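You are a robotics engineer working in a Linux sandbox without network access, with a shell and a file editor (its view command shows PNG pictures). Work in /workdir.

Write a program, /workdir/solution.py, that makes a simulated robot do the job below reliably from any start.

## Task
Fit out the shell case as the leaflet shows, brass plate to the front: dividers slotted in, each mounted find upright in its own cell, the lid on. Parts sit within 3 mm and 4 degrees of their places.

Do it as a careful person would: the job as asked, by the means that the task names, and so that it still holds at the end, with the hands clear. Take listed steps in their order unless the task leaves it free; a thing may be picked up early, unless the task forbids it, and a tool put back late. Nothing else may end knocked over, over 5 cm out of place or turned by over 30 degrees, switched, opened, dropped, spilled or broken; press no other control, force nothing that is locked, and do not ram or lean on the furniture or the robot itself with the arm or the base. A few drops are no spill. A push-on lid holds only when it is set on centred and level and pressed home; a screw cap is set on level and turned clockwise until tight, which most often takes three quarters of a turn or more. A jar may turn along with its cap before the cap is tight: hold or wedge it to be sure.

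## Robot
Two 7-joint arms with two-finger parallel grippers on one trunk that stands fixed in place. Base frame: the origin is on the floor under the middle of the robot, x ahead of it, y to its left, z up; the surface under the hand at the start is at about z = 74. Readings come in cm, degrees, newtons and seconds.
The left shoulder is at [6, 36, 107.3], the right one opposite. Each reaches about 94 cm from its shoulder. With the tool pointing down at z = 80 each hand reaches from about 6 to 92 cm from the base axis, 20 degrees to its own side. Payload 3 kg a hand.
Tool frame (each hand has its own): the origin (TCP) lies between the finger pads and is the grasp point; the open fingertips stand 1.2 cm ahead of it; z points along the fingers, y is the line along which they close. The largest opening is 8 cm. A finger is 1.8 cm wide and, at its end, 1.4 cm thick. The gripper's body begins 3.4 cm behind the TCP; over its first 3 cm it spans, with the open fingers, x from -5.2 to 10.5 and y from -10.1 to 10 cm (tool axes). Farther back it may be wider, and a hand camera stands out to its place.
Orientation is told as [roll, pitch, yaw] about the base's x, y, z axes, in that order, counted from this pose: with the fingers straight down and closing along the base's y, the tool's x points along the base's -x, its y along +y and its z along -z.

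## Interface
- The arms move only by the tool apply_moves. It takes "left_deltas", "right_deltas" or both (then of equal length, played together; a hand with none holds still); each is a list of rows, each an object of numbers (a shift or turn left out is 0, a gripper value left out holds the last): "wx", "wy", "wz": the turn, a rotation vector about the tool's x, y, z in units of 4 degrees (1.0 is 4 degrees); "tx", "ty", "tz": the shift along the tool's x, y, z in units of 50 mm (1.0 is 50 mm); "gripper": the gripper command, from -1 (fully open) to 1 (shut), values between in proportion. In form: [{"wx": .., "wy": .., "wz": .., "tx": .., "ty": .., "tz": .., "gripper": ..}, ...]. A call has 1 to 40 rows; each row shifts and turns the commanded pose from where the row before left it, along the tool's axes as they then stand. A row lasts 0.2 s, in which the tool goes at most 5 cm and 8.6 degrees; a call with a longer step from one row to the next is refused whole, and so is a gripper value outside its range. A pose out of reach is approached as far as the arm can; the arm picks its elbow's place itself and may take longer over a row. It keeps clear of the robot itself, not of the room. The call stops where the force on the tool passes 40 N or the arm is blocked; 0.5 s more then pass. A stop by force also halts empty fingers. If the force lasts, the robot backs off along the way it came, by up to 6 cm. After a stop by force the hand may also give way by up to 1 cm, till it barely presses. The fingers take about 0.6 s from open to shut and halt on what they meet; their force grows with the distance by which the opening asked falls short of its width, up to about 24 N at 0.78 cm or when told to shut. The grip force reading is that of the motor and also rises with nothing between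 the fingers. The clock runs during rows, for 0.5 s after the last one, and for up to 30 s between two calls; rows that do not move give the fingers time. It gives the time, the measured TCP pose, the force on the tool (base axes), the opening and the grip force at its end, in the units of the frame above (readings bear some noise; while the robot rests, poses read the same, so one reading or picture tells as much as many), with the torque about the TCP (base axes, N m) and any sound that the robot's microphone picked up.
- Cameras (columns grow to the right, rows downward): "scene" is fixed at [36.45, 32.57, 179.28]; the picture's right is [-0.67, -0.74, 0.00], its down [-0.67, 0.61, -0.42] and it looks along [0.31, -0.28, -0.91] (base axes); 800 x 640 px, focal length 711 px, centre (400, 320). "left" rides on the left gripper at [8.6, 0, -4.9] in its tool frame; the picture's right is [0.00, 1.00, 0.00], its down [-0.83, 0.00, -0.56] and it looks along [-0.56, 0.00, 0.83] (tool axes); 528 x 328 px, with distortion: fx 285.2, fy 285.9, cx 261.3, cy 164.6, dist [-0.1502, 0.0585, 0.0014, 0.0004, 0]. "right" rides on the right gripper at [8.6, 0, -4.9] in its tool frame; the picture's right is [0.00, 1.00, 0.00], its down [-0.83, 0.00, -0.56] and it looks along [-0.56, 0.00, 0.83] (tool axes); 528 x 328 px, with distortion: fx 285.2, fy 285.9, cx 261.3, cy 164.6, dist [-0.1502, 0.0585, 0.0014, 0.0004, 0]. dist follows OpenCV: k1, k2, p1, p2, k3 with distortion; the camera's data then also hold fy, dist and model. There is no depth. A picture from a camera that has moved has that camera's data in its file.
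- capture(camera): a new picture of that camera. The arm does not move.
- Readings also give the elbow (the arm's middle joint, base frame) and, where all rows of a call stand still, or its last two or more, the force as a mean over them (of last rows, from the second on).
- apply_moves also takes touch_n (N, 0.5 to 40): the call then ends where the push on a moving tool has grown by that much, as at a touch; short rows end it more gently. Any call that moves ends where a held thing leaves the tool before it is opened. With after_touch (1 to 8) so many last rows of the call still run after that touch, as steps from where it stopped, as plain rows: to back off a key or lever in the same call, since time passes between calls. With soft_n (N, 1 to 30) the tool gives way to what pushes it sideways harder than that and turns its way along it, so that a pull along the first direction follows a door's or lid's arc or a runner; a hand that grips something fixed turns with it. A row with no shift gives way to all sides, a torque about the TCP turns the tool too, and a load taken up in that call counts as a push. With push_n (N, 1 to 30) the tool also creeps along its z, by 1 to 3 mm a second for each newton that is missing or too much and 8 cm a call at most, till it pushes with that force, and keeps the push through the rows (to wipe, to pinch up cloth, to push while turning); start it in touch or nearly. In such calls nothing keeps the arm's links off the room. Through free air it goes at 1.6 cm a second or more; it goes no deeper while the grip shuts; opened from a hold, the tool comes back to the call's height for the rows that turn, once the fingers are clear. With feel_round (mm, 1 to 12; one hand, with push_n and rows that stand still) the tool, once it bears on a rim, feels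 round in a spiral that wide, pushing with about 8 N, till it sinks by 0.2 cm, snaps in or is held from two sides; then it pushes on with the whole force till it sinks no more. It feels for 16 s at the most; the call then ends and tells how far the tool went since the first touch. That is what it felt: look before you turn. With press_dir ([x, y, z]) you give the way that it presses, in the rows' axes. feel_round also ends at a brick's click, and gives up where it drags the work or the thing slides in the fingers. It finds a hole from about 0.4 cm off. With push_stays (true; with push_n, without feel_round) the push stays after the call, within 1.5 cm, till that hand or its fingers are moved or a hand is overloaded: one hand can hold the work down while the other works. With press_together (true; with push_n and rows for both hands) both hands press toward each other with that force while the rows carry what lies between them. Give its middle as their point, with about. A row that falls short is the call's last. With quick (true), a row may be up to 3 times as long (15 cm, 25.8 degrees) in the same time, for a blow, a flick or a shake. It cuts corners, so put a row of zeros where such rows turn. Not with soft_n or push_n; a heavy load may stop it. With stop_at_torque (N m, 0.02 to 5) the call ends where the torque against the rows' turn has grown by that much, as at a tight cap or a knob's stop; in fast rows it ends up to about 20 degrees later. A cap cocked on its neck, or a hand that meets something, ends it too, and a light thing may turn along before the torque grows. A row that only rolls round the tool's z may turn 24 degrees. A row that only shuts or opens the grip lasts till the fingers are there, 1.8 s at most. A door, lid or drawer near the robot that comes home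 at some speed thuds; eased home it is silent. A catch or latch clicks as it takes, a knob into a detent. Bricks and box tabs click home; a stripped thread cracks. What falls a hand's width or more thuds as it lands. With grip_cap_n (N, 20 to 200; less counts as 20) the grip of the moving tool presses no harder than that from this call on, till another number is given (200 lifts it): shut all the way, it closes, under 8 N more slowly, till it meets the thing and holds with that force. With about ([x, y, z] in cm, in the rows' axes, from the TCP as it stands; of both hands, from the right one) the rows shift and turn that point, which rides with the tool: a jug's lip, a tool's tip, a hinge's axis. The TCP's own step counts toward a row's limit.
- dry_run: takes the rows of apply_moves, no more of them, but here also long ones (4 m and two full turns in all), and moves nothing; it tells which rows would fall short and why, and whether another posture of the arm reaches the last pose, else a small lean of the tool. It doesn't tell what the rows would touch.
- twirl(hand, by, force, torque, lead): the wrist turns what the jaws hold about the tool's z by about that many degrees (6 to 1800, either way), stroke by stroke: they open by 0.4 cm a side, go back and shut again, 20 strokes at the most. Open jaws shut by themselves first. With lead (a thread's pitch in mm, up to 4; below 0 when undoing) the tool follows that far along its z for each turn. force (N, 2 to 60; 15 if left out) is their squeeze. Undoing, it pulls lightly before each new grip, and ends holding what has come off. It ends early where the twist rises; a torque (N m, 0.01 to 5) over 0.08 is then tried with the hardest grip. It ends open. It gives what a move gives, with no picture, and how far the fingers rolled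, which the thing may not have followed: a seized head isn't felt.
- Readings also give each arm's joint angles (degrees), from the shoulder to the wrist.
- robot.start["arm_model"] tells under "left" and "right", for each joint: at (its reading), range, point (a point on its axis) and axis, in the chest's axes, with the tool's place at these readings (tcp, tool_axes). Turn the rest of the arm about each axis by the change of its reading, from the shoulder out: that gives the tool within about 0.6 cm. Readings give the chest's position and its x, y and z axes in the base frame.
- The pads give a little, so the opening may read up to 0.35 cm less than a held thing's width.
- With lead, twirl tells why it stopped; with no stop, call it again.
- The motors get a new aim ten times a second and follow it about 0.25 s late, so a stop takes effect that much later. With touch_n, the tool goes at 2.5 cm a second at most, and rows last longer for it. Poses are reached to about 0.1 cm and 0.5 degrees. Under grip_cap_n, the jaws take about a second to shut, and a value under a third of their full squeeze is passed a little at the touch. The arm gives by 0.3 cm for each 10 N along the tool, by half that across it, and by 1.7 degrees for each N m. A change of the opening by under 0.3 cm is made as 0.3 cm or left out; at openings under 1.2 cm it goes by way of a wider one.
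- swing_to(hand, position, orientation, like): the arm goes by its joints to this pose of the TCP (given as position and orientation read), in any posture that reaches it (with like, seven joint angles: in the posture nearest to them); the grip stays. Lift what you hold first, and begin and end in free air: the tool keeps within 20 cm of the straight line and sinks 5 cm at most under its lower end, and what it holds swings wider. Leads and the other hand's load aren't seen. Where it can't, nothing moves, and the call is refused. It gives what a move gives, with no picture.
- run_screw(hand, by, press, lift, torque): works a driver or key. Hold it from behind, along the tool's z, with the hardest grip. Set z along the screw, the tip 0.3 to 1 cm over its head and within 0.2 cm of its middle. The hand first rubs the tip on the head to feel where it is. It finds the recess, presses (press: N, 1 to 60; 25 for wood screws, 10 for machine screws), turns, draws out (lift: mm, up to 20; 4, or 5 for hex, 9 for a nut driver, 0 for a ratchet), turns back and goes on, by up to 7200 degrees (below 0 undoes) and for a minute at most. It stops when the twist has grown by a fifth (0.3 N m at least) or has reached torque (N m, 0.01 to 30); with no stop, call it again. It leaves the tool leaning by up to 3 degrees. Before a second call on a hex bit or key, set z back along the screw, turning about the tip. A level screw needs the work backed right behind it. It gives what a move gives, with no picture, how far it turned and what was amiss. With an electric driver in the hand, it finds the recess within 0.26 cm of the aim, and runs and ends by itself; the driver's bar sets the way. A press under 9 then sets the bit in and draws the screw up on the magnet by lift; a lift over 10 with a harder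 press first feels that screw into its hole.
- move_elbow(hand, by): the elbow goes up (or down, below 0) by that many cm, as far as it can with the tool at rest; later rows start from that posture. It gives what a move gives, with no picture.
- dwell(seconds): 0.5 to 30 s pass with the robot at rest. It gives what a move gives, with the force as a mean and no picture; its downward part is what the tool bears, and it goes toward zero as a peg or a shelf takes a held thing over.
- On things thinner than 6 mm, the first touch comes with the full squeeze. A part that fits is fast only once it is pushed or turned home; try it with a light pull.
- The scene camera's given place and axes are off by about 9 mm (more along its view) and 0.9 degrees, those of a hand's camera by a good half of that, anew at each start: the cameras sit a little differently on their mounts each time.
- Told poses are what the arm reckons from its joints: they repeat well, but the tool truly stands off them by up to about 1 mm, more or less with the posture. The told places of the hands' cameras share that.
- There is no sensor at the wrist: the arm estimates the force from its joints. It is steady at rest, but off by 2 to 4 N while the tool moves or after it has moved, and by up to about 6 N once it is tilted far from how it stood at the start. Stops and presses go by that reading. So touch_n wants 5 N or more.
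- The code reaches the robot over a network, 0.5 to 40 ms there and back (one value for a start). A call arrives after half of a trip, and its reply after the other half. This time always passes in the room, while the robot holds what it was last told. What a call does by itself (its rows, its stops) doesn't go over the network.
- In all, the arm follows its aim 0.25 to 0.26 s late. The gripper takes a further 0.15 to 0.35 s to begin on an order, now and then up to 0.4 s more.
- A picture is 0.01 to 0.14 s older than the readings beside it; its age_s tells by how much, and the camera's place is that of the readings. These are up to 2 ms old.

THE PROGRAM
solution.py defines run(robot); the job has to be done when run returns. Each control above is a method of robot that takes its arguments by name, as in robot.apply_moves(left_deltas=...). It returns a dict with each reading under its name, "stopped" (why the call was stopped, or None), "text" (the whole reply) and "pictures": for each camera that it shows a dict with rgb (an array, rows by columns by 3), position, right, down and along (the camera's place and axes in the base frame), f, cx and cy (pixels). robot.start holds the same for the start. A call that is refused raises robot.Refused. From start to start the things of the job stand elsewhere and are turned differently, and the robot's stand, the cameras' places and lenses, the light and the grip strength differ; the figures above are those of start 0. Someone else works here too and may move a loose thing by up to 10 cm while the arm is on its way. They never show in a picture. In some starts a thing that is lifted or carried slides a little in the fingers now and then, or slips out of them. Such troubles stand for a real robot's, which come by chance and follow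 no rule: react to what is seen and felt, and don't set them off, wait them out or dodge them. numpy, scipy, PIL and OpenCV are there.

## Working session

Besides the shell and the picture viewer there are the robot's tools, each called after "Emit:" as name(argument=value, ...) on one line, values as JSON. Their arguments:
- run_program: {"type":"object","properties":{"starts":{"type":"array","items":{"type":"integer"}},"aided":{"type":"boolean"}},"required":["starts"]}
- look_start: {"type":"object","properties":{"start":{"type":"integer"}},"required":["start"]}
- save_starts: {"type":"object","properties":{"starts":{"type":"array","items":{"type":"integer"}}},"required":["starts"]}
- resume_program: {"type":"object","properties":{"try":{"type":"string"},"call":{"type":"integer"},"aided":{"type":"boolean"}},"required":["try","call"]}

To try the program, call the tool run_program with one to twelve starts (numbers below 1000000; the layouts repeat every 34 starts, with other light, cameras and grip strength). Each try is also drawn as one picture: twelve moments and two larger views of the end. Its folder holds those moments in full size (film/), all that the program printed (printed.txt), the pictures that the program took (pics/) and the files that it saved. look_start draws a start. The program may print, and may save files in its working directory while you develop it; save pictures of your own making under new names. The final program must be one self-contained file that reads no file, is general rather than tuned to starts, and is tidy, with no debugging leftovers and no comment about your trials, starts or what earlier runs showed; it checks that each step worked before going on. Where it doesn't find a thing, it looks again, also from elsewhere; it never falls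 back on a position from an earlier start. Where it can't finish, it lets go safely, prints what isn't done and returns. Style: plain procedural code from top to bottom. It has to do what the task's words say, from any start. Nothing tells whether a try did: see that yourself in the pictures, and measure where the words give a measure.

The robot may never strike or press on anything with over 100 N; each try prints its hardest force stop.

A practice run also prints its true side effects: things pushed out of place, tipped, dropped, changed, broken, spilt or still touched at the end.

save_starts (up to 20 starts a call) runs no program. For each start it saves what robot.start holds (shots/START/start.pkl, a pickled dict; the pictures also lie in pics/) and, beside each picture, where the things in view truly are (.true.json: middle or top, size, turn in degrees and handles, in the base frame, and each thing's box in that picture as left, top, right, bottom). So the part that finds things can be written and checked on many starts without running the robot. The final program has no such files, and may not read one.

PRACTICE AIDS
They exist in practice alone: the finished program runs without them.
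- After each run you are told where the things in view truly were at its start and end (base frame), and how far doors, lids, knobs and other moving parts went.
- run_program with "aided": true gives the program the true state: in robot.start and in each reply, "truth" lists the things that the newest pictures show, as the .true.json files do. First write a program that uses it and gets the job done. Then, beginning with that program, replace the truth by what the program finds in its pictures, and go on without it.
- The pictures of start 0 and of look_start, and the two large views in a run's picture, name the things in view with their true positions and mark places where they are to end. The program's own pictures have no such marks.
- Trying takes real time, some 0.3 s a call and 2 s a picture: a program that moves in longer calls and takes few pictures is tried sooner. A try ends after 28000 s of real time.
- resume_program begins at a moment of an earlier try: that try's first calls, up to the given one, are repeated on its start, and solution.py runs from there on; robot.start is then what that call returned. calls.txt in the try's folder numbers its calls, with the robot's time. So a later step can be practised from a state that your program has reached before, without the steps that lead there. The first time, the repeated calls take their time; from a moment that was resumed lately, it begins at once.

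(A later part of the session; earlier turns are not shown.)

```bash
cd /workdir && cat src/d_vision.py src/e_parts.py
```

```text
# ---------------------------------------------------------------- cameras

def tints(colours):
    """Shares of red, green and blue."""
    return (colours + 4) / (colours.sum(-1, keepdims=True) + 12)


def warmth(colours):
    return tints(colours) @ np.float32([1, 0, -1])


def view_of(picture, camera, tool=None, gap=MAX_GAP):
    axes = np.array([picture["right"], picture["down"], picture["along"]], float).T
    told = world["skew"][camera] @ pose_of(picture["position"], Rotation.from_matrix(axes).as_matrix())
    if tool is not None:
        told[:3, 3] = carried(tool, CAMERA_PLACE)
    return {"camera": camera, "told": told, "pose": nudged(told, world["mount"][camera]),
            "image": picture["rgb"].astype(np.float32) * world["gains"][camera],
            "focal": np.array([picture["f"], picture.get("fy", picture["f"])], float),
            "centre": np.array([picture["cx"], picture["cy"]], float),
            "dist": np.array(picture.get("dist", np.zeros(5)), float), "tool": tool, "gap": gap}


def look(camera):
    picture = world["robot"].capture(camera=camera)["pictures"][camera]
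    if camera == "scene":
        return view_of(picture, camera)
    return view_of(picture, camera, tool_now(camera), reading(camera, "finger_gap"))


def project(view, points, camera_pose=None):
    """Pixels of points; those behind or far beside the camera land outside the picture."""
    local = carried(inverse(view["pose"] if camera_pose is None else camera_pose), points)
    depth = np.maximum(local[..., 2], 0.01)
    x, y = np.clip(local[..., 0] / depth, -1.5, 1.5), np.clip(local[..., 1] / depth, -1.5, 1.5)
    k1, k2, p1, p2, k3 = view["dist"]
    r2 = x * x + y * y
    radial = 1 + r2 * (k1 + r2 * (k2 + r2 * k3))
    bent = np.stack([x * radial + 2 * p1 * x * y + p2 * (r2 + 2 * x * x),
                     y * radial + p1 * (r2 + 2 * y * y) + 2 * p2 * x * y], -1)
    return bent * view["focal"] + view["centre"]


def sample(image, pixels):
    """The image's values at an array of pixels, rows by columns by 2."""
    if not pixels.size:
        return np.zeros(pixels.shape[:2] + image.shape[2:], np.float32)
    return cv2.remap(image, pixels.astype(np.float32), None, cv2.INTER_LINEAR, borderMode=cv2.BORDER_REPLICATE)


def open_pixels(view):
    """Mask of the pixels that the hand's own fingers do not cover."""
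    if "open" not in view:
        mask = np.ones(view["image"].shape[:2], np.uint8)
        if view["tool"] is not None:
            for side in (-1, 1):
                for low, high in (((-0.1, 1.55, 1.35), (-0.1, 1.55, -0.7)), ((-0.1, 1.55, -0.6), (0.6, 2.8, -3.0))):
                    corners = [(x, side * (view["gap"] / 2 + y), z)
                               for x in (-1.1, 1.1) for inner, outer, z in (low, high) for y in (inner, outer)]
                    pixels = project(view, carried(view["tool"], corners))
                    cv2.fillConvexPoly(mask, cv2.convexHull(pixels.astype(np.int32)), 0)
        mask[:3], mask[-3:], mask[:, :3], mask[:, -3:] = 0, 0, 0, 0
        view["open"] = cv2.erode(mask, np.ones((5, 5), np.uint8)).astype(np.float32)
    return view["open"]


def in_sight(view, pixels):
    return sample(open_pixels(view), pixels.reshape(-1, 1, 2) if pixels.ndim == 2 else pixels).reshape(pixels.shape[:-1]) > 0.9


def plane_points(pose, half, grain):
    """A grid on the pose's xy plane: rows follow its y, columns its x."""
    xs, ys = (np.arange(-round(h / grain), round(h / grain) + 1) * grain for h in half)
    x, y = np.meshgrid(xs, ys)
    return carried(pose, np.stack([x, y, 0 * x], -1))


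def top_view(view, points):
    """The colours at a grid of points, and which of them are in sight."""
    pixels = project(view, points)
    return sample(view["image"], pixels), in_sight(view, pixels)


def looking_at(target, distance, yaw=0.0, lean=0.0):
    """The tool pose whose camera has the target in the middle of its picture."""
    pose = tool_pose(target, yaw, lean)
    return pose @ pose_of(-CAMERA_PLACE - distance * CAMERA_AXIS)


# ---------------------------------------------------------------- fitting outlines

def edge(points, along, outward, colour):
    """Outline samples: point, direction, outward direction, and the colour that rises outward."""
    points = np.atleast_2d(points)
    return np.hstack([points] + [np.broadcast_to(v, (len(points), np.shape(v)[-1])) for v in (along, outward, colour)])


def straight_edge(middle, along, half, outward, colour, spacing=0.4):
    steps = np.linspace(-half, half, max(2, int(2 * half / spacing) + 1))
    return edge(np.asarray(middle, float) + np.outer(steps, along), along, outward, colour)


def hidden(points, eye, boxes):
    """Which points lie behind one of the boxes, each a pose of its middle and half sizes."""
    behind = np.zeros(len(points), bool)
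    for pose, half in boxes:
        start, end = carried(inverse(pose), eye), carried(inverse(pose), points)
        with np.errstate(divide="ignore", invalid="ignore"):
            low, high = ((side * (np.array(half) - 0.03) - start) / (end - start) for side in (-1, 1))
        enter, leave = np.minimum(low, high).max(1), np.maximum(low, high).min(1)
        behind |= (enter < leave) & (enter < 1) & (leave > 0)
    return behind


def find_edges(view, pose, outline, width):
    """Seeks each outline sample in the picture, across its edge and within width pixels."""
    edges = outline(carried(inverse(pose), view["pose"][:3, 3]))
    edges = edges[~hidden(carried(pose, edges[:, :3]), view["pose"][:3, 3], view.get("screens", []))]
    points = edges[:, :3]
    pixels, ahead, outside = (project(view, carried(pose, points + 0.02 * v)) for v in (0, edges[:, 3:6], edges[:, 6:9]))
    along = unit(ahead - pixels)
    normals = along[:, ::-1] * (-1, 1)
    normals *= np.where(((outside - pixels) * normals).sum(1) < 0, -1, 1)[:, None]
    keep = in_sight(view, pixels)
    edges, pixels, along, normals = edges[keep], pixels[keep], along[keep], normals[keep]
    if not keep.any():
        return {"points": points[:0], "pixels": pixels, "normals": normals, "found": keep[:0]}
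    steps = np.arange(-width - 2, width + 2.01, 0.25)
    line = pixels[:, None] + steps[:, None] * normals[:, None]
    colours = sum(sample(view["image"], line + k * along[:, None]) for k in (-1.5, -0.5, 0.5, 1.5)) / 4
    slopes = 4 * ndimage.gaussian_filter1d(np.dstack([colours, 400 * warmth(colours)]), 3, axis=1, order=1)
    weights = edges[:, None, 9:]
    rise = np.where(weights.any(-1), (slopes * weights).sum(-1), 0.6 * np.linalg.norm(slopes, axis=-1)) * in_sight(view, line)
    peak = (rise[:, 8:-8] >= rise[:, 7:-9]) & (rise[:, 8:-8] > rise[:, 9:-7])
    best = (rise[:, 8:-8] * peak * (1 - 0.5 * (steps[8:-8] / width) ** 2)).argmax(1) + 8
    rows = np.arange(len(best))
    before, top, after = (rise[rows, best + k] for k in (-1, 0, 1))
    offset = steps[best] + 0.125 * np.clip((before - after) / np.minimum(before - 2 * top + after, -1e-6), -2, 2)
    return {"points": edges[:, :3], "pixels": pixels + offset[:, None] * normals, "normals": normals,
            "found": (top > 2.5) & peak[rows, best - 8]}


def fit_outline(views, pose, outline, spread, widths=(12, 6, 3, 2), mount_spread=None, slack=0.0):
    """Moves a part's pose till its outline lies on the pictures' edges.

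    spread tells how far each of the six freedoms may be off. With mount_spread the camera's
    place on its hand is fitted too. Gives the pose, the share of the outline in sight that was
    matched, and how uncertain each freedom remains.
    """
    camera = views[0]["camera"]
    spread = np.r_[spread, np.zeros(6) if mount_spread is None else mount_spread]
    free = np.flatnonzero(spread)
    values = np.zeros(12)

    def misses(values):
        moved = nudged(pose, values[:6])
        return np.concatenate([
            ((project(view, carried(moved, seen["points"]), nudged(view["told"], mount + values[6:]))
              - seen["pixels"]) * seen["normals"]).sum(1) for view, seen in zip(views, sought)])

    mount = world["mount"][camera]
    for width in widths:
        for view in views:
            view["pose"] = nudged(view["told"], mount + values[6:])
        sought = [find_edges(view, nudged(pose, values[:6]), outline, width) for view in views]
        found = np.concatenate([seen["found"] for seen in sought])
        if found.sum() < 8:
            return pose, 0.0, spread[:6]
        miss = misses(values)
        slopes = np.stack([(misses(values + 0.01 * np.eye(12)[k]) - miss) / 0.01 for k in free], 1)
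        change = np.zeros(len(free))
        for scale in np.geomspace(width, max(0.5, width / 6), 8):
            weight = found / (1 + ((miss + slopes @ change) / scale) ** 2) ** 2
            normal = slopes.T @ (weight[:, None] * slopes) + np.diag(spread[free] ** -2)
            change = -np.linalg.solve(normal, slopes.T @ (weight * miss) + values[free] / spread[free] ** 2)
        values[free] += change
    world["mount"][camera] = mount + values[6:]
    doubt = np.zeros(12)
    doubt[free] = np.sqrt(np.diag(np.linalg.inv(normal)))
    return nudged(pose, values[:6]), np.mean(found & (np.abs(misses(values)) < max(1.2, slack))), doubt[:6]


# ---------------------------------------------------------------- the parts' outlines

# Weights of red, green, blue and warmth that rise across an edge.
LESS_TEAL = (1.0, 0.0, -1.0, 0.0)
MORE_TEAL = (-1.0, 0.0, 1.0, 0.0)
WARMER = (0.0, 0.0, 0.0, 1.0)
GREENER = (-0.5, 1.0, -0.5, 0.0)
LESS_BROWN = (-0.2, 1.0, 0.0, 0.0)
LESS_BLUE = (0.0, 0.0, -1.0, 0.0)
BRIGHTER = (0.4, 0.4, 0.2, 0.0)
DARKER = (-0.3, -0.5, -0.3, 0.0)
ANY_CHANGE = (0.0, 0.0, 0.0, 0.0)
ON_TABLE = (0, 0, 3, 2, 2, 0)


def walls():
    """For each wall of an upright box: its axis, its outward direction and its direction."""
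    return [(k, side * np.eye(3)[k], np.eye(3)[1 - k]) for k in (0, 1) for side in (-1, 1)]


def box_outline(eye, half, bottom, top, colour, spacing=0.4):
    """The silhouette of an upright box as seen from the eye."""
    edges = []
    for k, outward, along in walls():
        facing = eye @ outward > half[k]
        edges.append(straight_edge(outward * half[k] + UP * (bottom if facing else top), along,
                                   max(half[1 - k] - 0.4, 0.4 * half[1 - k]), outward, colour, spacing))
        for side in (-1, 1):
            if facing and side * eye @ along < half[1 - k]:
                corner = outward * half[k] + side * along * half[1 - k] + UP * (top + bottom) / 2
                edges.append(straight_edge(corner, UP, 0.35 * (top - bottom), side * along, colour, 0.3))
    return np.vstack(edges)


def slab_outline(eye, half):
    """The silhouette of a bright box round the origin, from whichever side it is seen."""
    edges = []
    for k, first, second in product(range(3), (-1, 1), (-1, 1)):
        along, one, other = np.roll(np.eye(3), -k, 0) * np.array([[1], [first], [second]])
        if (eye @ one > half @ np.abs(one)) != (eye @ other > half @ np.abs(other)):
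            edges.append(straight_edge((one + other) * half, along, half[k] - 0.12, one + other, DARKER, 0.3))
    return np.vstack(edges)


def sighted_at(points, eye, height):
    """Where the lines from the eye to the points pass a height."""
    return points + (eye - points) * ((height - points[:, 2]) / (eye[2] - points[:, 2]))[:, None]


def inside_case(edges, eye):
    """Those edges that the eye sees through the case's opening."""
    at_rim = sighted_at(edges[:, :3], eye, CASE_HEIGHT)
    return edges[(edges[:, 2] >= CASE_HEIGHT) | (np.abs(at_rim[:, :2]) < np.array(CASE_INSIDE) - 0.15).all(1)]


def case_outline(eye):
    """The case's silhouette, and the border of what shows of its floor between the slots."""
    inner = []
    for k, outward, along in walls():
        base = outward * CASE_INSIDE[k] + UP * (CASE_HEIGHT if eye @ outward > CASE_INSIDE[k] else CASE_FLOOR + 0.02)
        inner += [straight_edge(base + along * cell * CELL_PITCH[1 - k], along, CELL_PITCH[1 - k] / 2 - 0.7, -outward, LESS_TEAL)
                  for cell in (-1, 0, 1)]
    return np.vstack([box_outline(eye, CASE_HALF, 0, CASE_HEIGHT, LESS_TEAL), inside_case(np.vstack(inner), eye)])


def empty_case_outline(eye):
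    """The case with the labels on its floor."""
    labels = [straight_edge(np.array([row * CELL_PITCH[0] + LABEL_AHEAD, column * CELL_PITCH[1], CASE_FLOOR])
                            + outward * LABEL_HALF[k], along, LABEL_HALF[1 - k] - 0.25, outward, LESS_BLUE, 0.7)
              for k, outward, along in walls() for row in (-1, 0, 1) for column in (-1, 0, 1)]
    return np.vstack([case_outline(eye), inside_case(np.vstack(labels), eye)])


def grid_outline(eye):
    """The edges of the tops of the four dividers in the case."""
    return np.vstack([straight_edge(outward * (CELL_PITCH[k] + side * DIVIDER_THICK) / 2 + UP * (CASE_FLOOR + DIVIDER_HEIGHT),
                                    along, CASE_INSIDE[1 - k] - 1, side * outward, DARKER)
                      for k, outward, along in walls() for side in (-1, 1)])


def lid_outline(eye, bottom=LID_LIP, top=LID_TOP):
    inside = np.array(CASE_HALF) - LID_FRAME
    inner = [straight_edge(outward * inside[k] + UP * top, along, inside[1 - k] - 0.5, -outward,
                           LESS_TEAL if eye @ outward > inside[k] else DARKER) for k, outward, along in walls()]
    return np.vstack([box_outline(eye, CASE_HALF, bottom, top, LESS_TEAL), *inner])


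def shut_case_outline(eye):
    return lid_outline(eye, 0, CASE_HEIGHT - LID_LIP + LID_TOP)


def board_outline(eye):
    return box_outline(eye, BOARD_HALF, 0, BOARD_THICK, WARMER, 0.8)


def divider_outline(kind):
    return lambda eye: box_outline(eye, (DIVIDER_THICK / 2, DIVIDER_LENGTH[kind] / 2), 0, DIVIDER_HEIGHT, WARMER, 0.3)


def end_outline(kind, colour):
    """The silhouette of a divider toward its -y end, as seen from above that end."""
    across, along, _ = np.eye(3)
    end, half = -DIVIDER_LENGTH[kind] / 2, DIVIDER_THICK / 2

    def outline(eye):
        sides = [straight_edge((side * half, end + 3, 0 if side * eye[0] > half else DIVIDER_HEIGHT),
                               along, 2.8, side * across, LESS_BLUE, 0.12) for side in (-1, 1)]
        return np.vstack([straight_edge((0, end, 0), across, 0.12, -along, colour, 0.015), *sides])
    return outline


def finger_outline(eye):
    """The ends and backs of the open fingers' dark pads, in tool axes."""
    _, along, ahead = np.eye(3)
    return np.vstack([edges for side in (-1, 1) for edges in (
        straight_edge((FINGER_HALF, side * (MAX_GAP / 2 + PAD_THICK), 0.2), ahead, 0.55, side * along, BRIGHTER, 0.1),
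        straight_edge((FINGER_HALF, side * (MAX_GAP / 2 + 0.55), PAD_END), along, 0.3, ahead, BRIGHTER, 0.06))])


def mount_outline(eye):
    """The silhouette of a find's dark mount."""
    angles = np.radians(np.arange(0, 360, 7.5))
    outward = np.stack([np.cos(angles), np.sin(angles), 0 * angles], 1)
    facing = outward @ eye - MOUNT_RADIUS
    rim = (MOUNT_RADIUS - 0.02) * outward + np.where(facing > 0, 0, MOUNT_HEIGHT)[:, None] * UP
    return edge(rim, np.cross(UP, outward), outward, BRIGHTER)


def loose_mount_outline(eye):
    """The silhouette of a mount round the origin, from whichever side it is seen."""
    outward = mount_outline(UP)[:, 6:9]
    face = -np.sign((outward @ eye - MOUNT_RADIUS) * eye[2])
    return edge((MOUNT_RADIUS - 0.02) * outward + np.outer(face, UP) * MOUNT_HEIGHT / 2, np.cross(UP, outward), outward, LESS_BROWN)


def round_outline(name):
    """What shows of a find however it is turned: its mount, or the scallop that hides the mount."""
    if "scallop" not in name:
        return mount_outline
    outward = unit(mount_outline(UP)[:, :3] * (1, 1, 0))
    return lambda eye: edge(1.8 * outward + RIM_HEIGHT * UP, np.cross(UP, outward), outward, GREENER)


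def shell_corners(name):
    """The corners of a shell's rim, anticlockwise."""
    kind = name.split()[-1]
    corners = np.array(SHELL_RIM[kind if kind in HINGE else name])
    if kind in HINGE:
        corners = np.vstack([corners[:-1], corners[:0:-1] * (1, -1)])
    if name in FIVEFOLD:
        corners = np.vstack([corners @ turned(UP * 72 * k)[:2, :2].T for k in range(5)])
    return np.c_[corners, np.full(len(corners), RIM_HEIGHT)]


def beyond_rim(name, places):
    """How far places, given as x + iy, lie outside a shell's rim, counted from its middle."""
    corners = shell_corners(name) @ (1, 1j, 0)
    rim = np.linspace(corners, np.roll(corners, -1), 8, endpoint=False).ravel()
    return np.abs(places) - np.interp(np.angle(places), np.angle(rim), np.abs(rim), period=2 * np.pi)


def shell_outline(name):
    corners = shell_corners(name)
    colour = GREENER if "scallop" in name else DARKER
    rim = [straight_edge((a + b) / 2, unit(b - a), 0.35 * np.linalg.norm(b - a), np.cross(unit(b - a), UP), colour, 0.1)
           for a, b in zip(corners, np.roll(corners, -1, 0))]
    return lambda eye: np.vstack(rim)


def find_outline(name):
    """A find as seen from above: the shell's rim, and the mount where it shows beyond that."""
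    corners, rim = shell_corners(name)[:, :2].astype(np.float32), shell_outline(name)

    def outline(eye):
        mount = mount_outline(eye)
        level = sighted_at(mount[:, :3], eye, RIM_HEIGHT)
        inside = [cv2.pointPolygonTest(corners, (x, y), True) for x, y, _ in level.tolist()]
        return np.vstack([rim(eye), mount[np.array(inside) < -0.12]])
    return outline


def ring_colours(view, pose, height, radii):
    """The colours on rings round a find's middle at every half degree, and their places as x + iy."""
    places = np.outer(radii, np.exp(1j * np.radians(np.arange(0, 360, 0.5))))
    points = np.stack([places.real, places.imag, np.full(places.shape, height)], -1)
    return top_view(view, carried(pose, points))[0], places


def shell_turn(view, name, pose):
    """By about how much a find is turned against the given pose, from a view from above."""
    kind = name.split()[-1]
    if kind in HINGE:
        radii = np.arange(0.5, 1.35, 0.025)
        colours, places = ring_colours(view, pose, 1.7, radii)
        shade = ndimage.gaussian_filter(np.log(colours.sum(-1) + 1), (1, 3), mode=("nearest", "wrap"))
        slope = np.gradient(shade, radii, axis=0) + 1j * np.gradient(shade, np.radians(0.5), axis=1) / radii[:, None]
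        seen = -slope ** 2 / (np.abs(slope) ** 2 + np.median(np.abs(slope)) ** 2)
        ribs = (places - HINGE[kind]) / places
        expected = (ribs / np.abs(ribs)) ** 2 * (np.abs(places - HINGE[kind]) > 0.7)
    elif name == "white sand dollar":
        colours, places = ring_colours(view, pose, 1.8, np.arange(0.4, 1.0, 0.025))
        seen = ndimage.grey_closing(colours.sum(-1), (1, 31), mode="wrap") - colours.sum(-1)
        expected = np.cos(5 * (np.angle(places) - np.radians(PETAL_ANGLE)))
    else:
        colours, places = ring_colours(view, pose, RIM_HEIGHT, np.arange(0.3, 1.8, 0.025))
        low, high = np.percentile(colours.max(-1), (12, 88))
        seen = np.clip(4 * (colours.max(-1) - low) / (high - low) - 0.8, 0, 1)
        expected = beyond_rim(name, places) < 0
    match = np.fft.ifft(np.fft.fft(seen) * np.fft.fft(expected).conj()).real.sum(0)
    return wrapped(0.5 * match.argmax(), 72 if name in FIVEFOLD else 360)


def fit_find(view, name, pose, outline):
    """A find's pose from a view from above, and the share of its outline that was matched."""
    for widths in ((5, 3), (3, 2, 1.5)):
        pose = nudged(pose, (0, 0, shell_turn(view, name, pose), 0, 0, 0))
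        pose, share, _ = fit_outline([view], pose, outline, (0, 0, 4 * ("dollar" not in name), 1, 1, 0.05), widths)
    return pose, share
```

```bash
cd /workdir && cat src/f_survey.py src/dbg.py
```

```text
# ---------------------------------------------------------------- searching the table

WORK_MIDDLE, WORK_HALF = (70.0, 0.0), (30.0, 66.0)


def table_map(view, height, grain):
    """The work area at this height as seen from above: points, colours, and what is in sight."""
    points = plane_points(flat_pose((*WORK_MIDDLE, height)), WORK_HALF, grain)
    return (points, *top_view(view, points))


def is_teal(colours):
    red, green, blue = np.moveaxis(tints(colours), -1, 0)
    return (blue - red > 0.05) & (green - red > 0.05) & (np.abs(blue - green) < 0.09)


def brassiness(colours):
    return np.exp(-((tints(colours) - BRASS) ** 2).sum(-1) / 0.035 ** 2)


def pattern_scores(values, grain, half, patterns, yaws):
    """For each point of a map, how well it matches all patterns of (x, y) at best, and at which yaw."""
    local = plane_points(np.eye(4), (half, half), grain)
    best, best_yaw = np.full(values.shape, -np.inf), np.zeros(values.shape)
    for yaw in yaws:
        x, y, _ = np.moveaxis(local @ turned(UP * yaw), -1, 0)
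        score = np.min([cv2.filter2D(values.astype(np.float32), -1, pattern.astype(np.float32),
                                     borderType=cv2.BORDER_CONSTANT) for pattern in patterns(x, y)], 0)
        best_yaw[score > best], best = yaw, np.maximum(score, best)
    return best, best_yaw


def evenly(mask):
    return mask / mask.sum()


def peaks(scores, points, least, spacing, count):
    """Indices of the highest scores that lie apart from each other."""
    scores, found = scores.copy(), []
    while len(found) < count and scores.max() > least:
        found.append(np.unravel_index(scores.argmax(), scores.shape))
        scores[np.linalg.norm(points - points[found[-1]], axis=-1) < spacing] = -np.inf
    return found


def frame_pattern(x, y):
    beyond = np.maximum(np.abs(x) - CASE_HALF[0], np.abs(y) - CASE_HALF[1])
    return [evenly((beyond < 0.2) & (beyond > -1.8)) - evenly((beyond < -4) | ((beyond > 1.5) & (beyond < 2.5)))]


def spot_knob(view, lid, within):
    """The lid's pose moved level to where the view shows its knob, and how much like brass that looks."""
    knob = flat_pose(carried(lid, UP * (KNOB_TOP - 0.7)))
    points = plane_points(knob, (within + 2, within + 2), 0.15)
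    colours, seen = top_view(view, points)
    scores = ndimage.gaussian_filter(brassiness(colours) * seen, 0.4 / 0.15)
    scores[beyond_edge(knob, (within, within), points) > 0] = -1
    return shifted(lid, points.reshape(-1, 3)[scores.argmax()] - knob[:3, 3]), scores.max()


def spot_frames(view):
    """Rough poses, but for quarter turns, of the teal frames in a view: "case", and "lid" with its knob."""
    points, colours, seen = table_map(view, TABLE + 2.3, 0.4)
    scores, yaws = pattern_scores(is_teal(colours) & seen, 0.4, 19, frame_pattern, range(-90, 90, 3))
    frames = {}
    for index in peaks(scores, points, 0.45, 15, 2):
        pose = flat_pose((*points[index][:2], TABLE), wrapped(yaws[index], 90))
        frames.setdefault("lid" if spot_knob(view, at_height(pose, TABLE + BOARD_THICK), 4)[1] > 0.4 else "case", pose)
    return frames


def spot_finds(view):
    """Rough poses of the finds that a view shows, by name."""
    points, colours, seen = table_map(view, TABLE + 2.2, 0.2)
    plain = seen & ~is_teal(colours)
    if plain.sum() < 100:
        return {}
    value = colours.max(-1)
    level = np.percentile(value[plain], 60)
    dark = np.clip((0.57 - value / level) / 0.15, 0, 1) * plain
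    radius = np.linalg.norm(plane_points(np.eye(4), (3.2, 3.2), 0.2), axis=-1)

    def mean(values, inner, outer):
        return cv2.filter2D(values.astype(np.float32), -1, evenly((radius >= inner) & (radius < outer)))

    shell = mean(colours * (1.02 - dark)[..., None], 0, 1) / mean(1.02 - dark, 0, 1)[..., None]
    looks = np.dstack([tints(shell), shell.max(-1) / level, mean(dark, 1.1, 2.1), mean(dark, 2.6, 3.1)])
    misses = [(looks - FIND_LOOKS[name]) / LOOKS_SPREAD / (1.7 if "glass" in name else 1) for name in FINDS]
    likeness = np.dstack([-np.minimum(miss ** 2, LOOKS_MOST).sum(-1) for miss in misses])
    likeness[mean(seen, 0, 1.7) < 0.95] = -99
    likeness[likeness < likeness.max(-1, keepdims=True) - 3] = -99
    found = {}
    for name, scores in zip(FINDS, np.moveaxis(likeness, -1, 0)):
        for index in peaks(scores, points, -13, 3, 3):
            pose = flat_pose((*points[index][:2], TABLE + BOARD_THICK))
            width = pixels_for(view, pose, 1.2)
            pose, share, _ = fit_outline([view], pose, round_outline(name), (0, 0, 0, 1, 1, 0),
                                         (width, width / 2, width / 4 + 2), slack=width / (3 if "scallop" in name else 6))
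            score = scores[np.linalg.norm((points - pose[:3, 3])[..., :2], axis=-1) < 0.35].max(initial=-99)
            view.setdefault("dbg", []).append((name, pose, share, score, 0)); view["looks"] = looks, points
            if share + score / 50 > 0.55:
                found[name] = pose
                break
    return found


def pixels_for(view, pose, length):
    return length * view["focal"][0] / np.linalg.norm(pose[:3, 3] - view["pose"][:3, 3])


def greyness(colours, warmest):
    return np.clip((warmest - warmth(colours)) / 0.04, 0, 1) * (warmth(colours) > 0)


def divider_patterns(kind):
    def patterns(x, y):
        beyond = np.abs(y) - DIVIDER_LENGTH[kind] / 2
        line, ends = (np.abs(x) < 0.35) & (beyond < 0), (np.abs(x) < 0.35) & (np.abs(beyond - 1.2) < 0.9)
        return [evenly(line) - 0.7 * evenly((beyond < 0) & (np.abs(x - side) < 0.3)) - 0.3 * evenly(ends)
                for side in (-2.4, 2.4)]
    return patterns


def spot_dividers(view, kind, hand):
    """Poses of the dividers of a kind that stand upright on a hand's side of the case, the nearest first."""
    points, colours, seen = table_map(view, TABLE + 2.4, 0.25)
    grey = np.where(seen, greyness(colours, 0.125) - 0.5, 0)
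    matches = {each: pattern_scores(grey, 0.25, 14, divider_patterns(each), np.arange(-90, 90, 2.0))
               for each in DIVIDER_LENGTH}
    scores, yaws = matches[kind]
    best = np.max([match[0] for match in matches.values()], 0)
    tried, found = [], []
    for index in peaks(best, points, 0.75, 3.5, 14):
        pose = flat_pose((*points[index][:2], TABLE + BOARD_THICK), yaws[index])
        if any(abs((inverse(other) @ pose)[0, 3]) < 2.5 and apart(other, pose)[0] < 15 for other in tried):
            continue
        tried.append(pose)
        width = pixels_for(view, pose, 1.2)
        pose, share, _ = fit_outline([view], pose, divider_outline(kind), (0, 0, 2, 1, 1, 0), (width, width / 2, 3, 2), slack=2.2)
        if scores[index] == best[index] and share > 0.65 and SIDE[hand] * (pose - world["case"])[1, 3] > CASE_HALF[1]:
            found.append(pose)
    return sorted(found, key=lambda pose: pose[0, 3])


def grey_view(view, grey_boxes, screens):
    """The view bright where it shows a divider's grey, and blind to the boxes round other grey things."""
    red, green, blue = np.moveaxis(tints(cv2.GaussianBlur(view["image"], (0, 0), 0.7)), -1, 0)
    grey = np.min([(0.1 - red + blue) / 0.02, (red - blue) / 0.02, (0.028 - green + (red + blue) / 2) / 0.008], 0)
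    mask = open_pixels(view).copy()
    for pose, half in grey_boxes:
        pixels = project(view, carried(pose, np.array(list(product((-1, 1), repeat=3))) * np.add(half, 0.12)))
        cv2.fillConvexPoly(mask, cv2.convexHull(pixels.round().astype(np.int32)), 0)
    return dict(view, image=np.dstack([50 + 50 * np.clip(grey, -1, 1)] * 3), open=mask, screens=screens)


def grey_votes(views, points):
    """For a grid of points, how many of the grey views show grey there and how many something else."""
    votes = np.zeros((2, *points.shape[:2]))
    for view in views:
        colours, seen = top_view(view, points)
        seen &= ~hidden(points.reshape(-1, 3), view["pose"][:3, 3], view["screens"]).reshape(seen.shape)
        votes += seen * np.array([colours[..., 0] / 100, 1 - colours[..., 0] / 100])
    return votes


def grey_bars(views, kind, point):
    """Rough poses of the middles of grey bars, as long as a divider, that the grey views show near a point."""
    ground, heights = plane_points(flat_pose((*point[:2], TABLE)), (21, 21), 0.3), np.arange(0.2, 8, 0.4)
    votes = np.array([grey_votes(views, ground + UP * height) for height in heights])
    grey = np.clip(votes[:, 0] / 2 - 2 * votes[:, 1], 0, 1.5)
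    scores, yaws = pattern_scores(np.minimum(grey.max(0), 1) ** 2, 0.3, 13.5, divider_patterns(kind), np.arange(-90, 90, 2.0))
    bars = []
    for index in peaks(scores, ground, 0.25, 3, 3):
        pose = flat_pose(ground[index], yaws[index])
        across, along, _ = np.moveaxis(carried(inverse(pose), ground), -1, 0)
        level, *cell = np.nonzero((grey > 0.7) & (np.abs(across) < 1.5) & (np.abs(along) < DIVIDER_LENGTH[kind] / 2))
        if len(level) > 50:
            slope, height = np.polyfit(along[tuple(cell)], heights[level], 1)
            bars.append(nudged(pose, (np.degrees(np.arctan(slope)), 0, 0, np.median(across[tuple(cell)]), 0, height)))
    return bars


def notch_contrast(views, kind, pose):
    """How much the places where a divider has its notches differ from its face beside them."""
    aside, height = NOTCHES[kind]
    contrast = 0.0
    for view, side in product(views, (-1, 1)):
        eye = unit(carried(inverse(pose), view["pose"][:3, 3]))
        face = pose @ pose_of((np.sign(eye[0]) * DIVIDER_THICK / 2, side * aside, height), turned((90, 0, 0)) @ turned((0, 90, 0)))
        colours, seen = top_view(view, plane_points(face, (1.2, 0.3), 0.1))
        line = np.log(colours + 4).mean(0)
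        contrast += seen.all() * abs(eye[0]) * np.linalg.norm(line - np.median(line, 0), axis=1)[8:-8].max()
    return contrast


def fit_grey_slab(greys, half, guess, spread, widths):
    """Fits a box to the grey views; gives how well it then explains them, and the pose of its middle."""
    middle, share, _ = fit_outline(greys, guess, lambda eye: slab_outline(eye, half), spread, widths)
    grey, other = grey_votes(greys, plane_points(nudged(middle, (0, 90, 0, 0, 0, 0)), half[:0:-1] - 0.2, 0.2)).mean((1, 2))
    print("   bar", ps(guess), ps(middle), "share %.2f grey %.2f other %.2f" % (share, grey, other))
    return share * min(grey, 1) + (grey - 3 * other) / 3, middle


def spot_loose_divider(views, slot, point):
    """The pose of a divider that sits in a slot, or stands, lies or leans near a point, if the views show one."""
    kind = slot[0]
    seated, half = divider_box(kind, slot_pose(slot))
    greys = [grey_view(view, grey_things(), obstacles()) for view in views]
    fits = [fit_grey_slab(greys, half, nudged(bar, (0, roll, 0, 0, 0, 0)), (2, 12, 2, 1, 1, 1), (12, 8, 5, 3, 2))
            for bar in grey_bars(greys, kind, point) for roll in range(0, 180, 30)]
    score, seated = fit_grey_slab(greys, half, seated, (0.1, 0.3, 0.1, 0.05, 0.1, 0.05), (3, 2))
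    print("   slot %.2f" % score, "best %.2f" % max([fit[0] for fit in fits], default=0))
    if score > 1:
        fits = [fit for fit in fits if apart(fit[1], seated)[0] < 3] + [(score + 0.2, seated)]
    score, middle = max(fits, key=lambda fit: fit[0], default=(0, seated))
    poses = [nudged(middle, (0, flip, 0, 0, 0, 0)) @ pose_of(-UP * half[2]) for flip in (0, 180)]
    print("   score %.2f" % score, ["%.2f" % notch_contrast(views, kind, pose) for pose in poses])
    return max(poses, key=lambda pose: notch_contrast(views, kind, pose) + 4 * pose[2, 2]) if score > 0.8 else None


def find_view(view, name):
    """The view with how much each pixel looks like a mount, like a mount or this shell, and like this shell."""
    colours, shell_tints = cv2.GaussianBlur(view["image"], (0, 0), 0.9), FIND_LOOKS[name][:3]
    red, green, blue = np.moveaxis(tints(colours), -1, 0)
    mount = np.min([(red - 1.7 * green + 0.7 * blue - 0.005) / 0.012, (red - green - 0.02) / 0.012,
                    (0.2 - red + blue) / 0.02, (green - blue + 0.02) / 0.02, (110 - colours.max(-1)) / 15], 0)
    shell = (0.035 + 0.3 * np.ptp(shell_tints) - np.linalg.norm(tints(colours) - shell_tints, axis=-1)) / 0.02
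    likeness = np.clip(np.dstack([mount, np.maximum(mount, shell), np.minimum(-mount, shell)]), -1, 1)
    likeness[is_teal(colours)] = -0.2
    return dict(view, image=np.float32(likeness * open_pixels(view)[..., None]))


def find_likeness(views, name, middle):
    """How well the find views bear out a find with its mount's middle at this pose; about 0.7 where they do."""
    turns = np.exp(2.4j * np.arange(96))
    radii = MOUNT_RADIUS * np.sqrt(np.linspace(0.005, 0.995, 96))
    covered = beyond_rim(name, np.outer(radii, turns)) < 0
    outward = np.c_[turns.real, turns.imag, np.zeros(96)]
    level, face = radii[:, None] * outward, MOUNT_HEIGHT / 2
    surfaces = [(level - face * UP, -UP, 0),
                (MOUNT_RADIUS * outward + np.outer(np.linspace(-face, face, 96), UP), 1.25 * outward, 0),
                (level + np.outer(face + covered.mean(1) * (0.9 - radii / 3), UP), UP, 1 * covered.any(1) + (covered.mean(1) > 0.6))]
    total = 0.0
    for view, (points, normals, channel) in product(views, surfaces):
        facing = (unit(carried(inverse(middle), view["pose"][:3, 3]) - points) * normals).sum(-1)
        total += np.mean(np.maximum(facing, 0) * top_view(view, carried(middle, points)[None])[0][0, np.arange(96), channel])
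    return total / len(views)


def spot_stray_find(views, name, point, others):
    """How surely the views show a find near a point, however it rests, and the pose of its mount's middle.

    The first view is from above; others are the places of the other finds.
    """
    finds = [find_view(view, name) for view in views]
    points = np.vstack([plane_points(flat_pose((*point[:2], TABLE + height)), (15, 15), 0.4) for height in np.arange(0.7, 6.5, 0.4)])
    scores = np.zeros(points.shape[:2])
    for view in finds:
        near, round_about = (cv2.blur(np.maximum(view["image"], 0), (size, size)) for size in (37, 85))
        scores += np.sqrt(top_view(dict(view, image=(near - round_about).max(-1).clip(0)), points)[0]) / len(views)
    for other in others:
        scores[np.linalg.norm(points - other, axis=-1) < 2] = 0
    upright = [carried(resting(pose), UP * MOUNT_HEIGHT / 2) for each, pose in spot_finds(views[0]).items() if each == name]
    places, fits = upright + [points[index] for index in peaks(scores, points, 0.2, 3, 7)], []
    for place, (tilt, yaw) in product(places, [(0, 0), *product((35, 75), range(0, 360, 60))]):
        guess = flat_pose(place, yaw) @ pose_of(turn=turned((tilt, 0, 0)))
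        middle, share, _ = fit_outline(views, guess, loose_mount_outline, (10, 10, 0, 1, 1, 1), (14, 8, 5, 3, 2))
        if all(np.linalg.norm(middle[:3, 3] - other) > 1.2 for other in others):
            shell_seen = any(np.linalg.norm((middle[:3, 3] - each)[:2]) < 1 for each in upright)
            fits += [(share + find_likeness(finds, name, each) + 0.3 * shell_seen * max(each[2, 2], 0), each)
                     for each in (middle, nudged(middle, (180, 0, 0, 0, 0, 0)))]
    score, middle = max(fits, key=lambda fit: fit[0], default=(0, None))
    world["fits"] = fits; print("   stray", name, views[0].get("n"), "%.2f" % score, middle is None or "%s tilt %.0f" % (middle[:3, 3], tilt_of(middle)))
    return score, middle


# ---- development shim
import pickle as _pk, base64 as _b64, zlib as _zl
_n = [0]; _calls = [0]
class _Counter:
    def __init__(self, robot): self._r = robot
    def __getattr__(self, k):
        f = getattr(self._r, k)
        if not callable(f) or isinstance(f, type): return f
        def g(*a, **kw):
            _calls[0] += 1
            return f(*a, **kw)
        return g
def _keep(): return {k: x for k, x in world.items() if k not in ("robot", "reply")}
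def look(camera):
    r = world["robot"].capture(camera=camera)
    picture = r["pictures"][camera]
    v = view_of(picture, camera) if camera == "scene" else view_of(picture, camera, tool_now(camera), reading(camera, "finger_gap"))
    _n[0] += 1
    v["n"] = _n[0]
    world["truth"] = r.get("truth")
    _pk.dump(dict(picture=picture, camera=camera, tool=v["tool"], gap=v["gap"], world=_keep(), time=world["reply"]["time"], call=_calls[0]), open("v%03d.pkl" % _n[0], "wb"))
    return v
def mark(tag):
    print("MARK", tag, "call", _calls[0], "t=%.0f" % world["reply"]["time"])
    _pk.dump(dict(world=_keep(), call=_calls[0]), open("m_%s.pkl" % tag.replace(" ", "_"), "wb"))
np.set_printoptions(precision=2, suppress=True, linewidth=160)
def ps(T):
    t, y = tilt_and_yaw(T)
    return "[%.2f %.2f %.2f | y %.2f t %.2f %.2f]" % (*T[:3, 3], y, t[0], t[1])
def st(h, tag=""):
    print("  ", tag, h, "t=%.0f" % world["reply"]["time"], ps(tool_now(h) @ pose_of((0, 0, 0), TOOL_DOWN)), "F", reading(h, "wrist_force"), "gap", reading(h, "finger_gap"), reading(h, "grasp_force"), (world["reply"]["stopped"] or "")[:60], [v for k, v in world["reply"].items() if "sound" in k or "heard" in k] or "")
def truths(name, src=None):
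    return [t for t in (src or world.get("truth") or []) if name in t["name"]]
def pt(name):
    for t in truths(name): print("      T", t["name"], t["centre"], wrapped(t["yaw"] + 90), t["tilt"])
def begin(robot, state=None):
    world.update(robot=_Counter(robot), reply=robot.start, mount={c: np.zeros(6) for c in ("left", "right", "scene")}, gains={c: np.ones(3, np.float32) for c in ("left", "right", "scene")}, skew={c: np.eye(4) for c in ("left", "right", "scene")},
                 offset={h: np.eye(4) for h in SIDE}, boards={}, finds={}, holding=None, shut=False, stock={"long":"left","short":"right"}, lid=flat_pose((0,0,0)), placed=[], slotted=[], taken={"long":0,"short":0}, loose={"long":[],"short":[]}, drawn={"case": 0, "left": 0, "right": 0}, tag="")
    world["aim"] = {h: tool_now(h) for h in SIDE}
    if state:
        d = _pk.loads(_zl.decompress(_b64.b64decode(state))); world.update(d["world"]); _calls[0] = d["call"]
_send = send
def send(hand, rows, **options):
    stopped = _send(hand, rows, **options)
    r = world["reply"]
    snd = [str(v) for k, v in r.items() if ("sound" in k or "heard" in k) and v]
    snd += [l[:120] for l in r["text"].splitlines() if any(w in l.lower() for w in ("thud", "sound", "microph", "heard"))]
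    if (stopped and "changed by as much" not in stopped) or snd:
        print("EVENT call", _calls[0], "t=%.0f" % r["time"], hand, ps(tool_now(hand) @ pose_of((0, 0, 0), TOOL_DOWN)), "gap", reading(hand, "finger_gap"), (stopped or "")[:150], snd)
    return stopped
_run = run
_slips = [0]
def dbg_slip(hand):
    at = tool_now(hand)[:3, 3]
    world["robot"].dwell(seconds=1); v = look("scene")
    T = sorted(world.get("truth") or [], key=lambda t: np.hypot(*(np.array(t["centre"]) - at)[:2]))
    T = [t for t in T if "board" not in t["name"] and "shell case" not in t["name"]]
    _slips[0] += 1
    print("EVENT slip", _slips[0], "view", v["n"], at, "; ".join("%s %s y%d t%d" % (t["name"].replace("mounted ", ""), t["centre"], wrapped(t["yaw"] + 90), t["tilt"]) for t in T[:2]))
    mark("slip%d" % _slips[0])
_inject = dict(rng=None, left=0, at=None, held=0.0, p=0.0, span=(0, 20))
_send2 = send
def send(hand, rows, **options):
    """practice only: lets the held part go at a random moment"""
    J = _inject
    if J["rng"] is None or world["holding"] != hand or "gripper" in rows[0]:
        if world["holding"] is None: J["at"] = None
        return _send2(hand, rows, **options)
    if J["at"] is None:
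        J["at"] = J["rng"].integers(*J["span"]) if J["left"] > 0 and J["rng"].random() < J["p"] else 10 ** 6
    if J["at"] >= len(rows):
        J["at"] -= len(rows)
        return _send2(hand, rows, **options)
    k = J["at"]; J["left"] -= 1; J["at"] = None
    gap = reading(hand, "finger_gap") + 0.45
    rows = [dict(r) for r in rows[:k + 4]]
    rows[k]["gripper"] = float(1 - 2 * gap / MAX_GAP)
    world["reply"] = world["robot"].apply_moves(**{f"{hand}_deltas": rows + [{"tx": 0.0}] * 4})
    world["reply"] = world["robot"].apply_moves(**{f"{hand}_deltas": [{"gripper": float(1 - 2 * world["empty gap"] / MAX_GAP)}] * 3})
    print("EVENT injected", hand, ps(tool_now(hand) @ pose_of((0, 0, 0), TOOL_DOWN)), "gap", reading(hand, "finger_gap"))
    if reading(hand, "finger_gap") > world["empty gap"] + 0.15: J["at"] = 10 ** 6
    return "injected"
_send3 = send
_elb = {"left": 52, "right": 52}
def send(hand, rows, **options):
    s = _send3(hand, rows, **options)
    e = SIDE[hand] * reading(hand, "elbow")[1]
    if e > _elb[hand] + 2:
        _elb[hand] = e; print("EVENT elbow", hand, reading(hand, "elbow"), reading(hand, "joint angles"), reading(hand, "position"))
    return s
```

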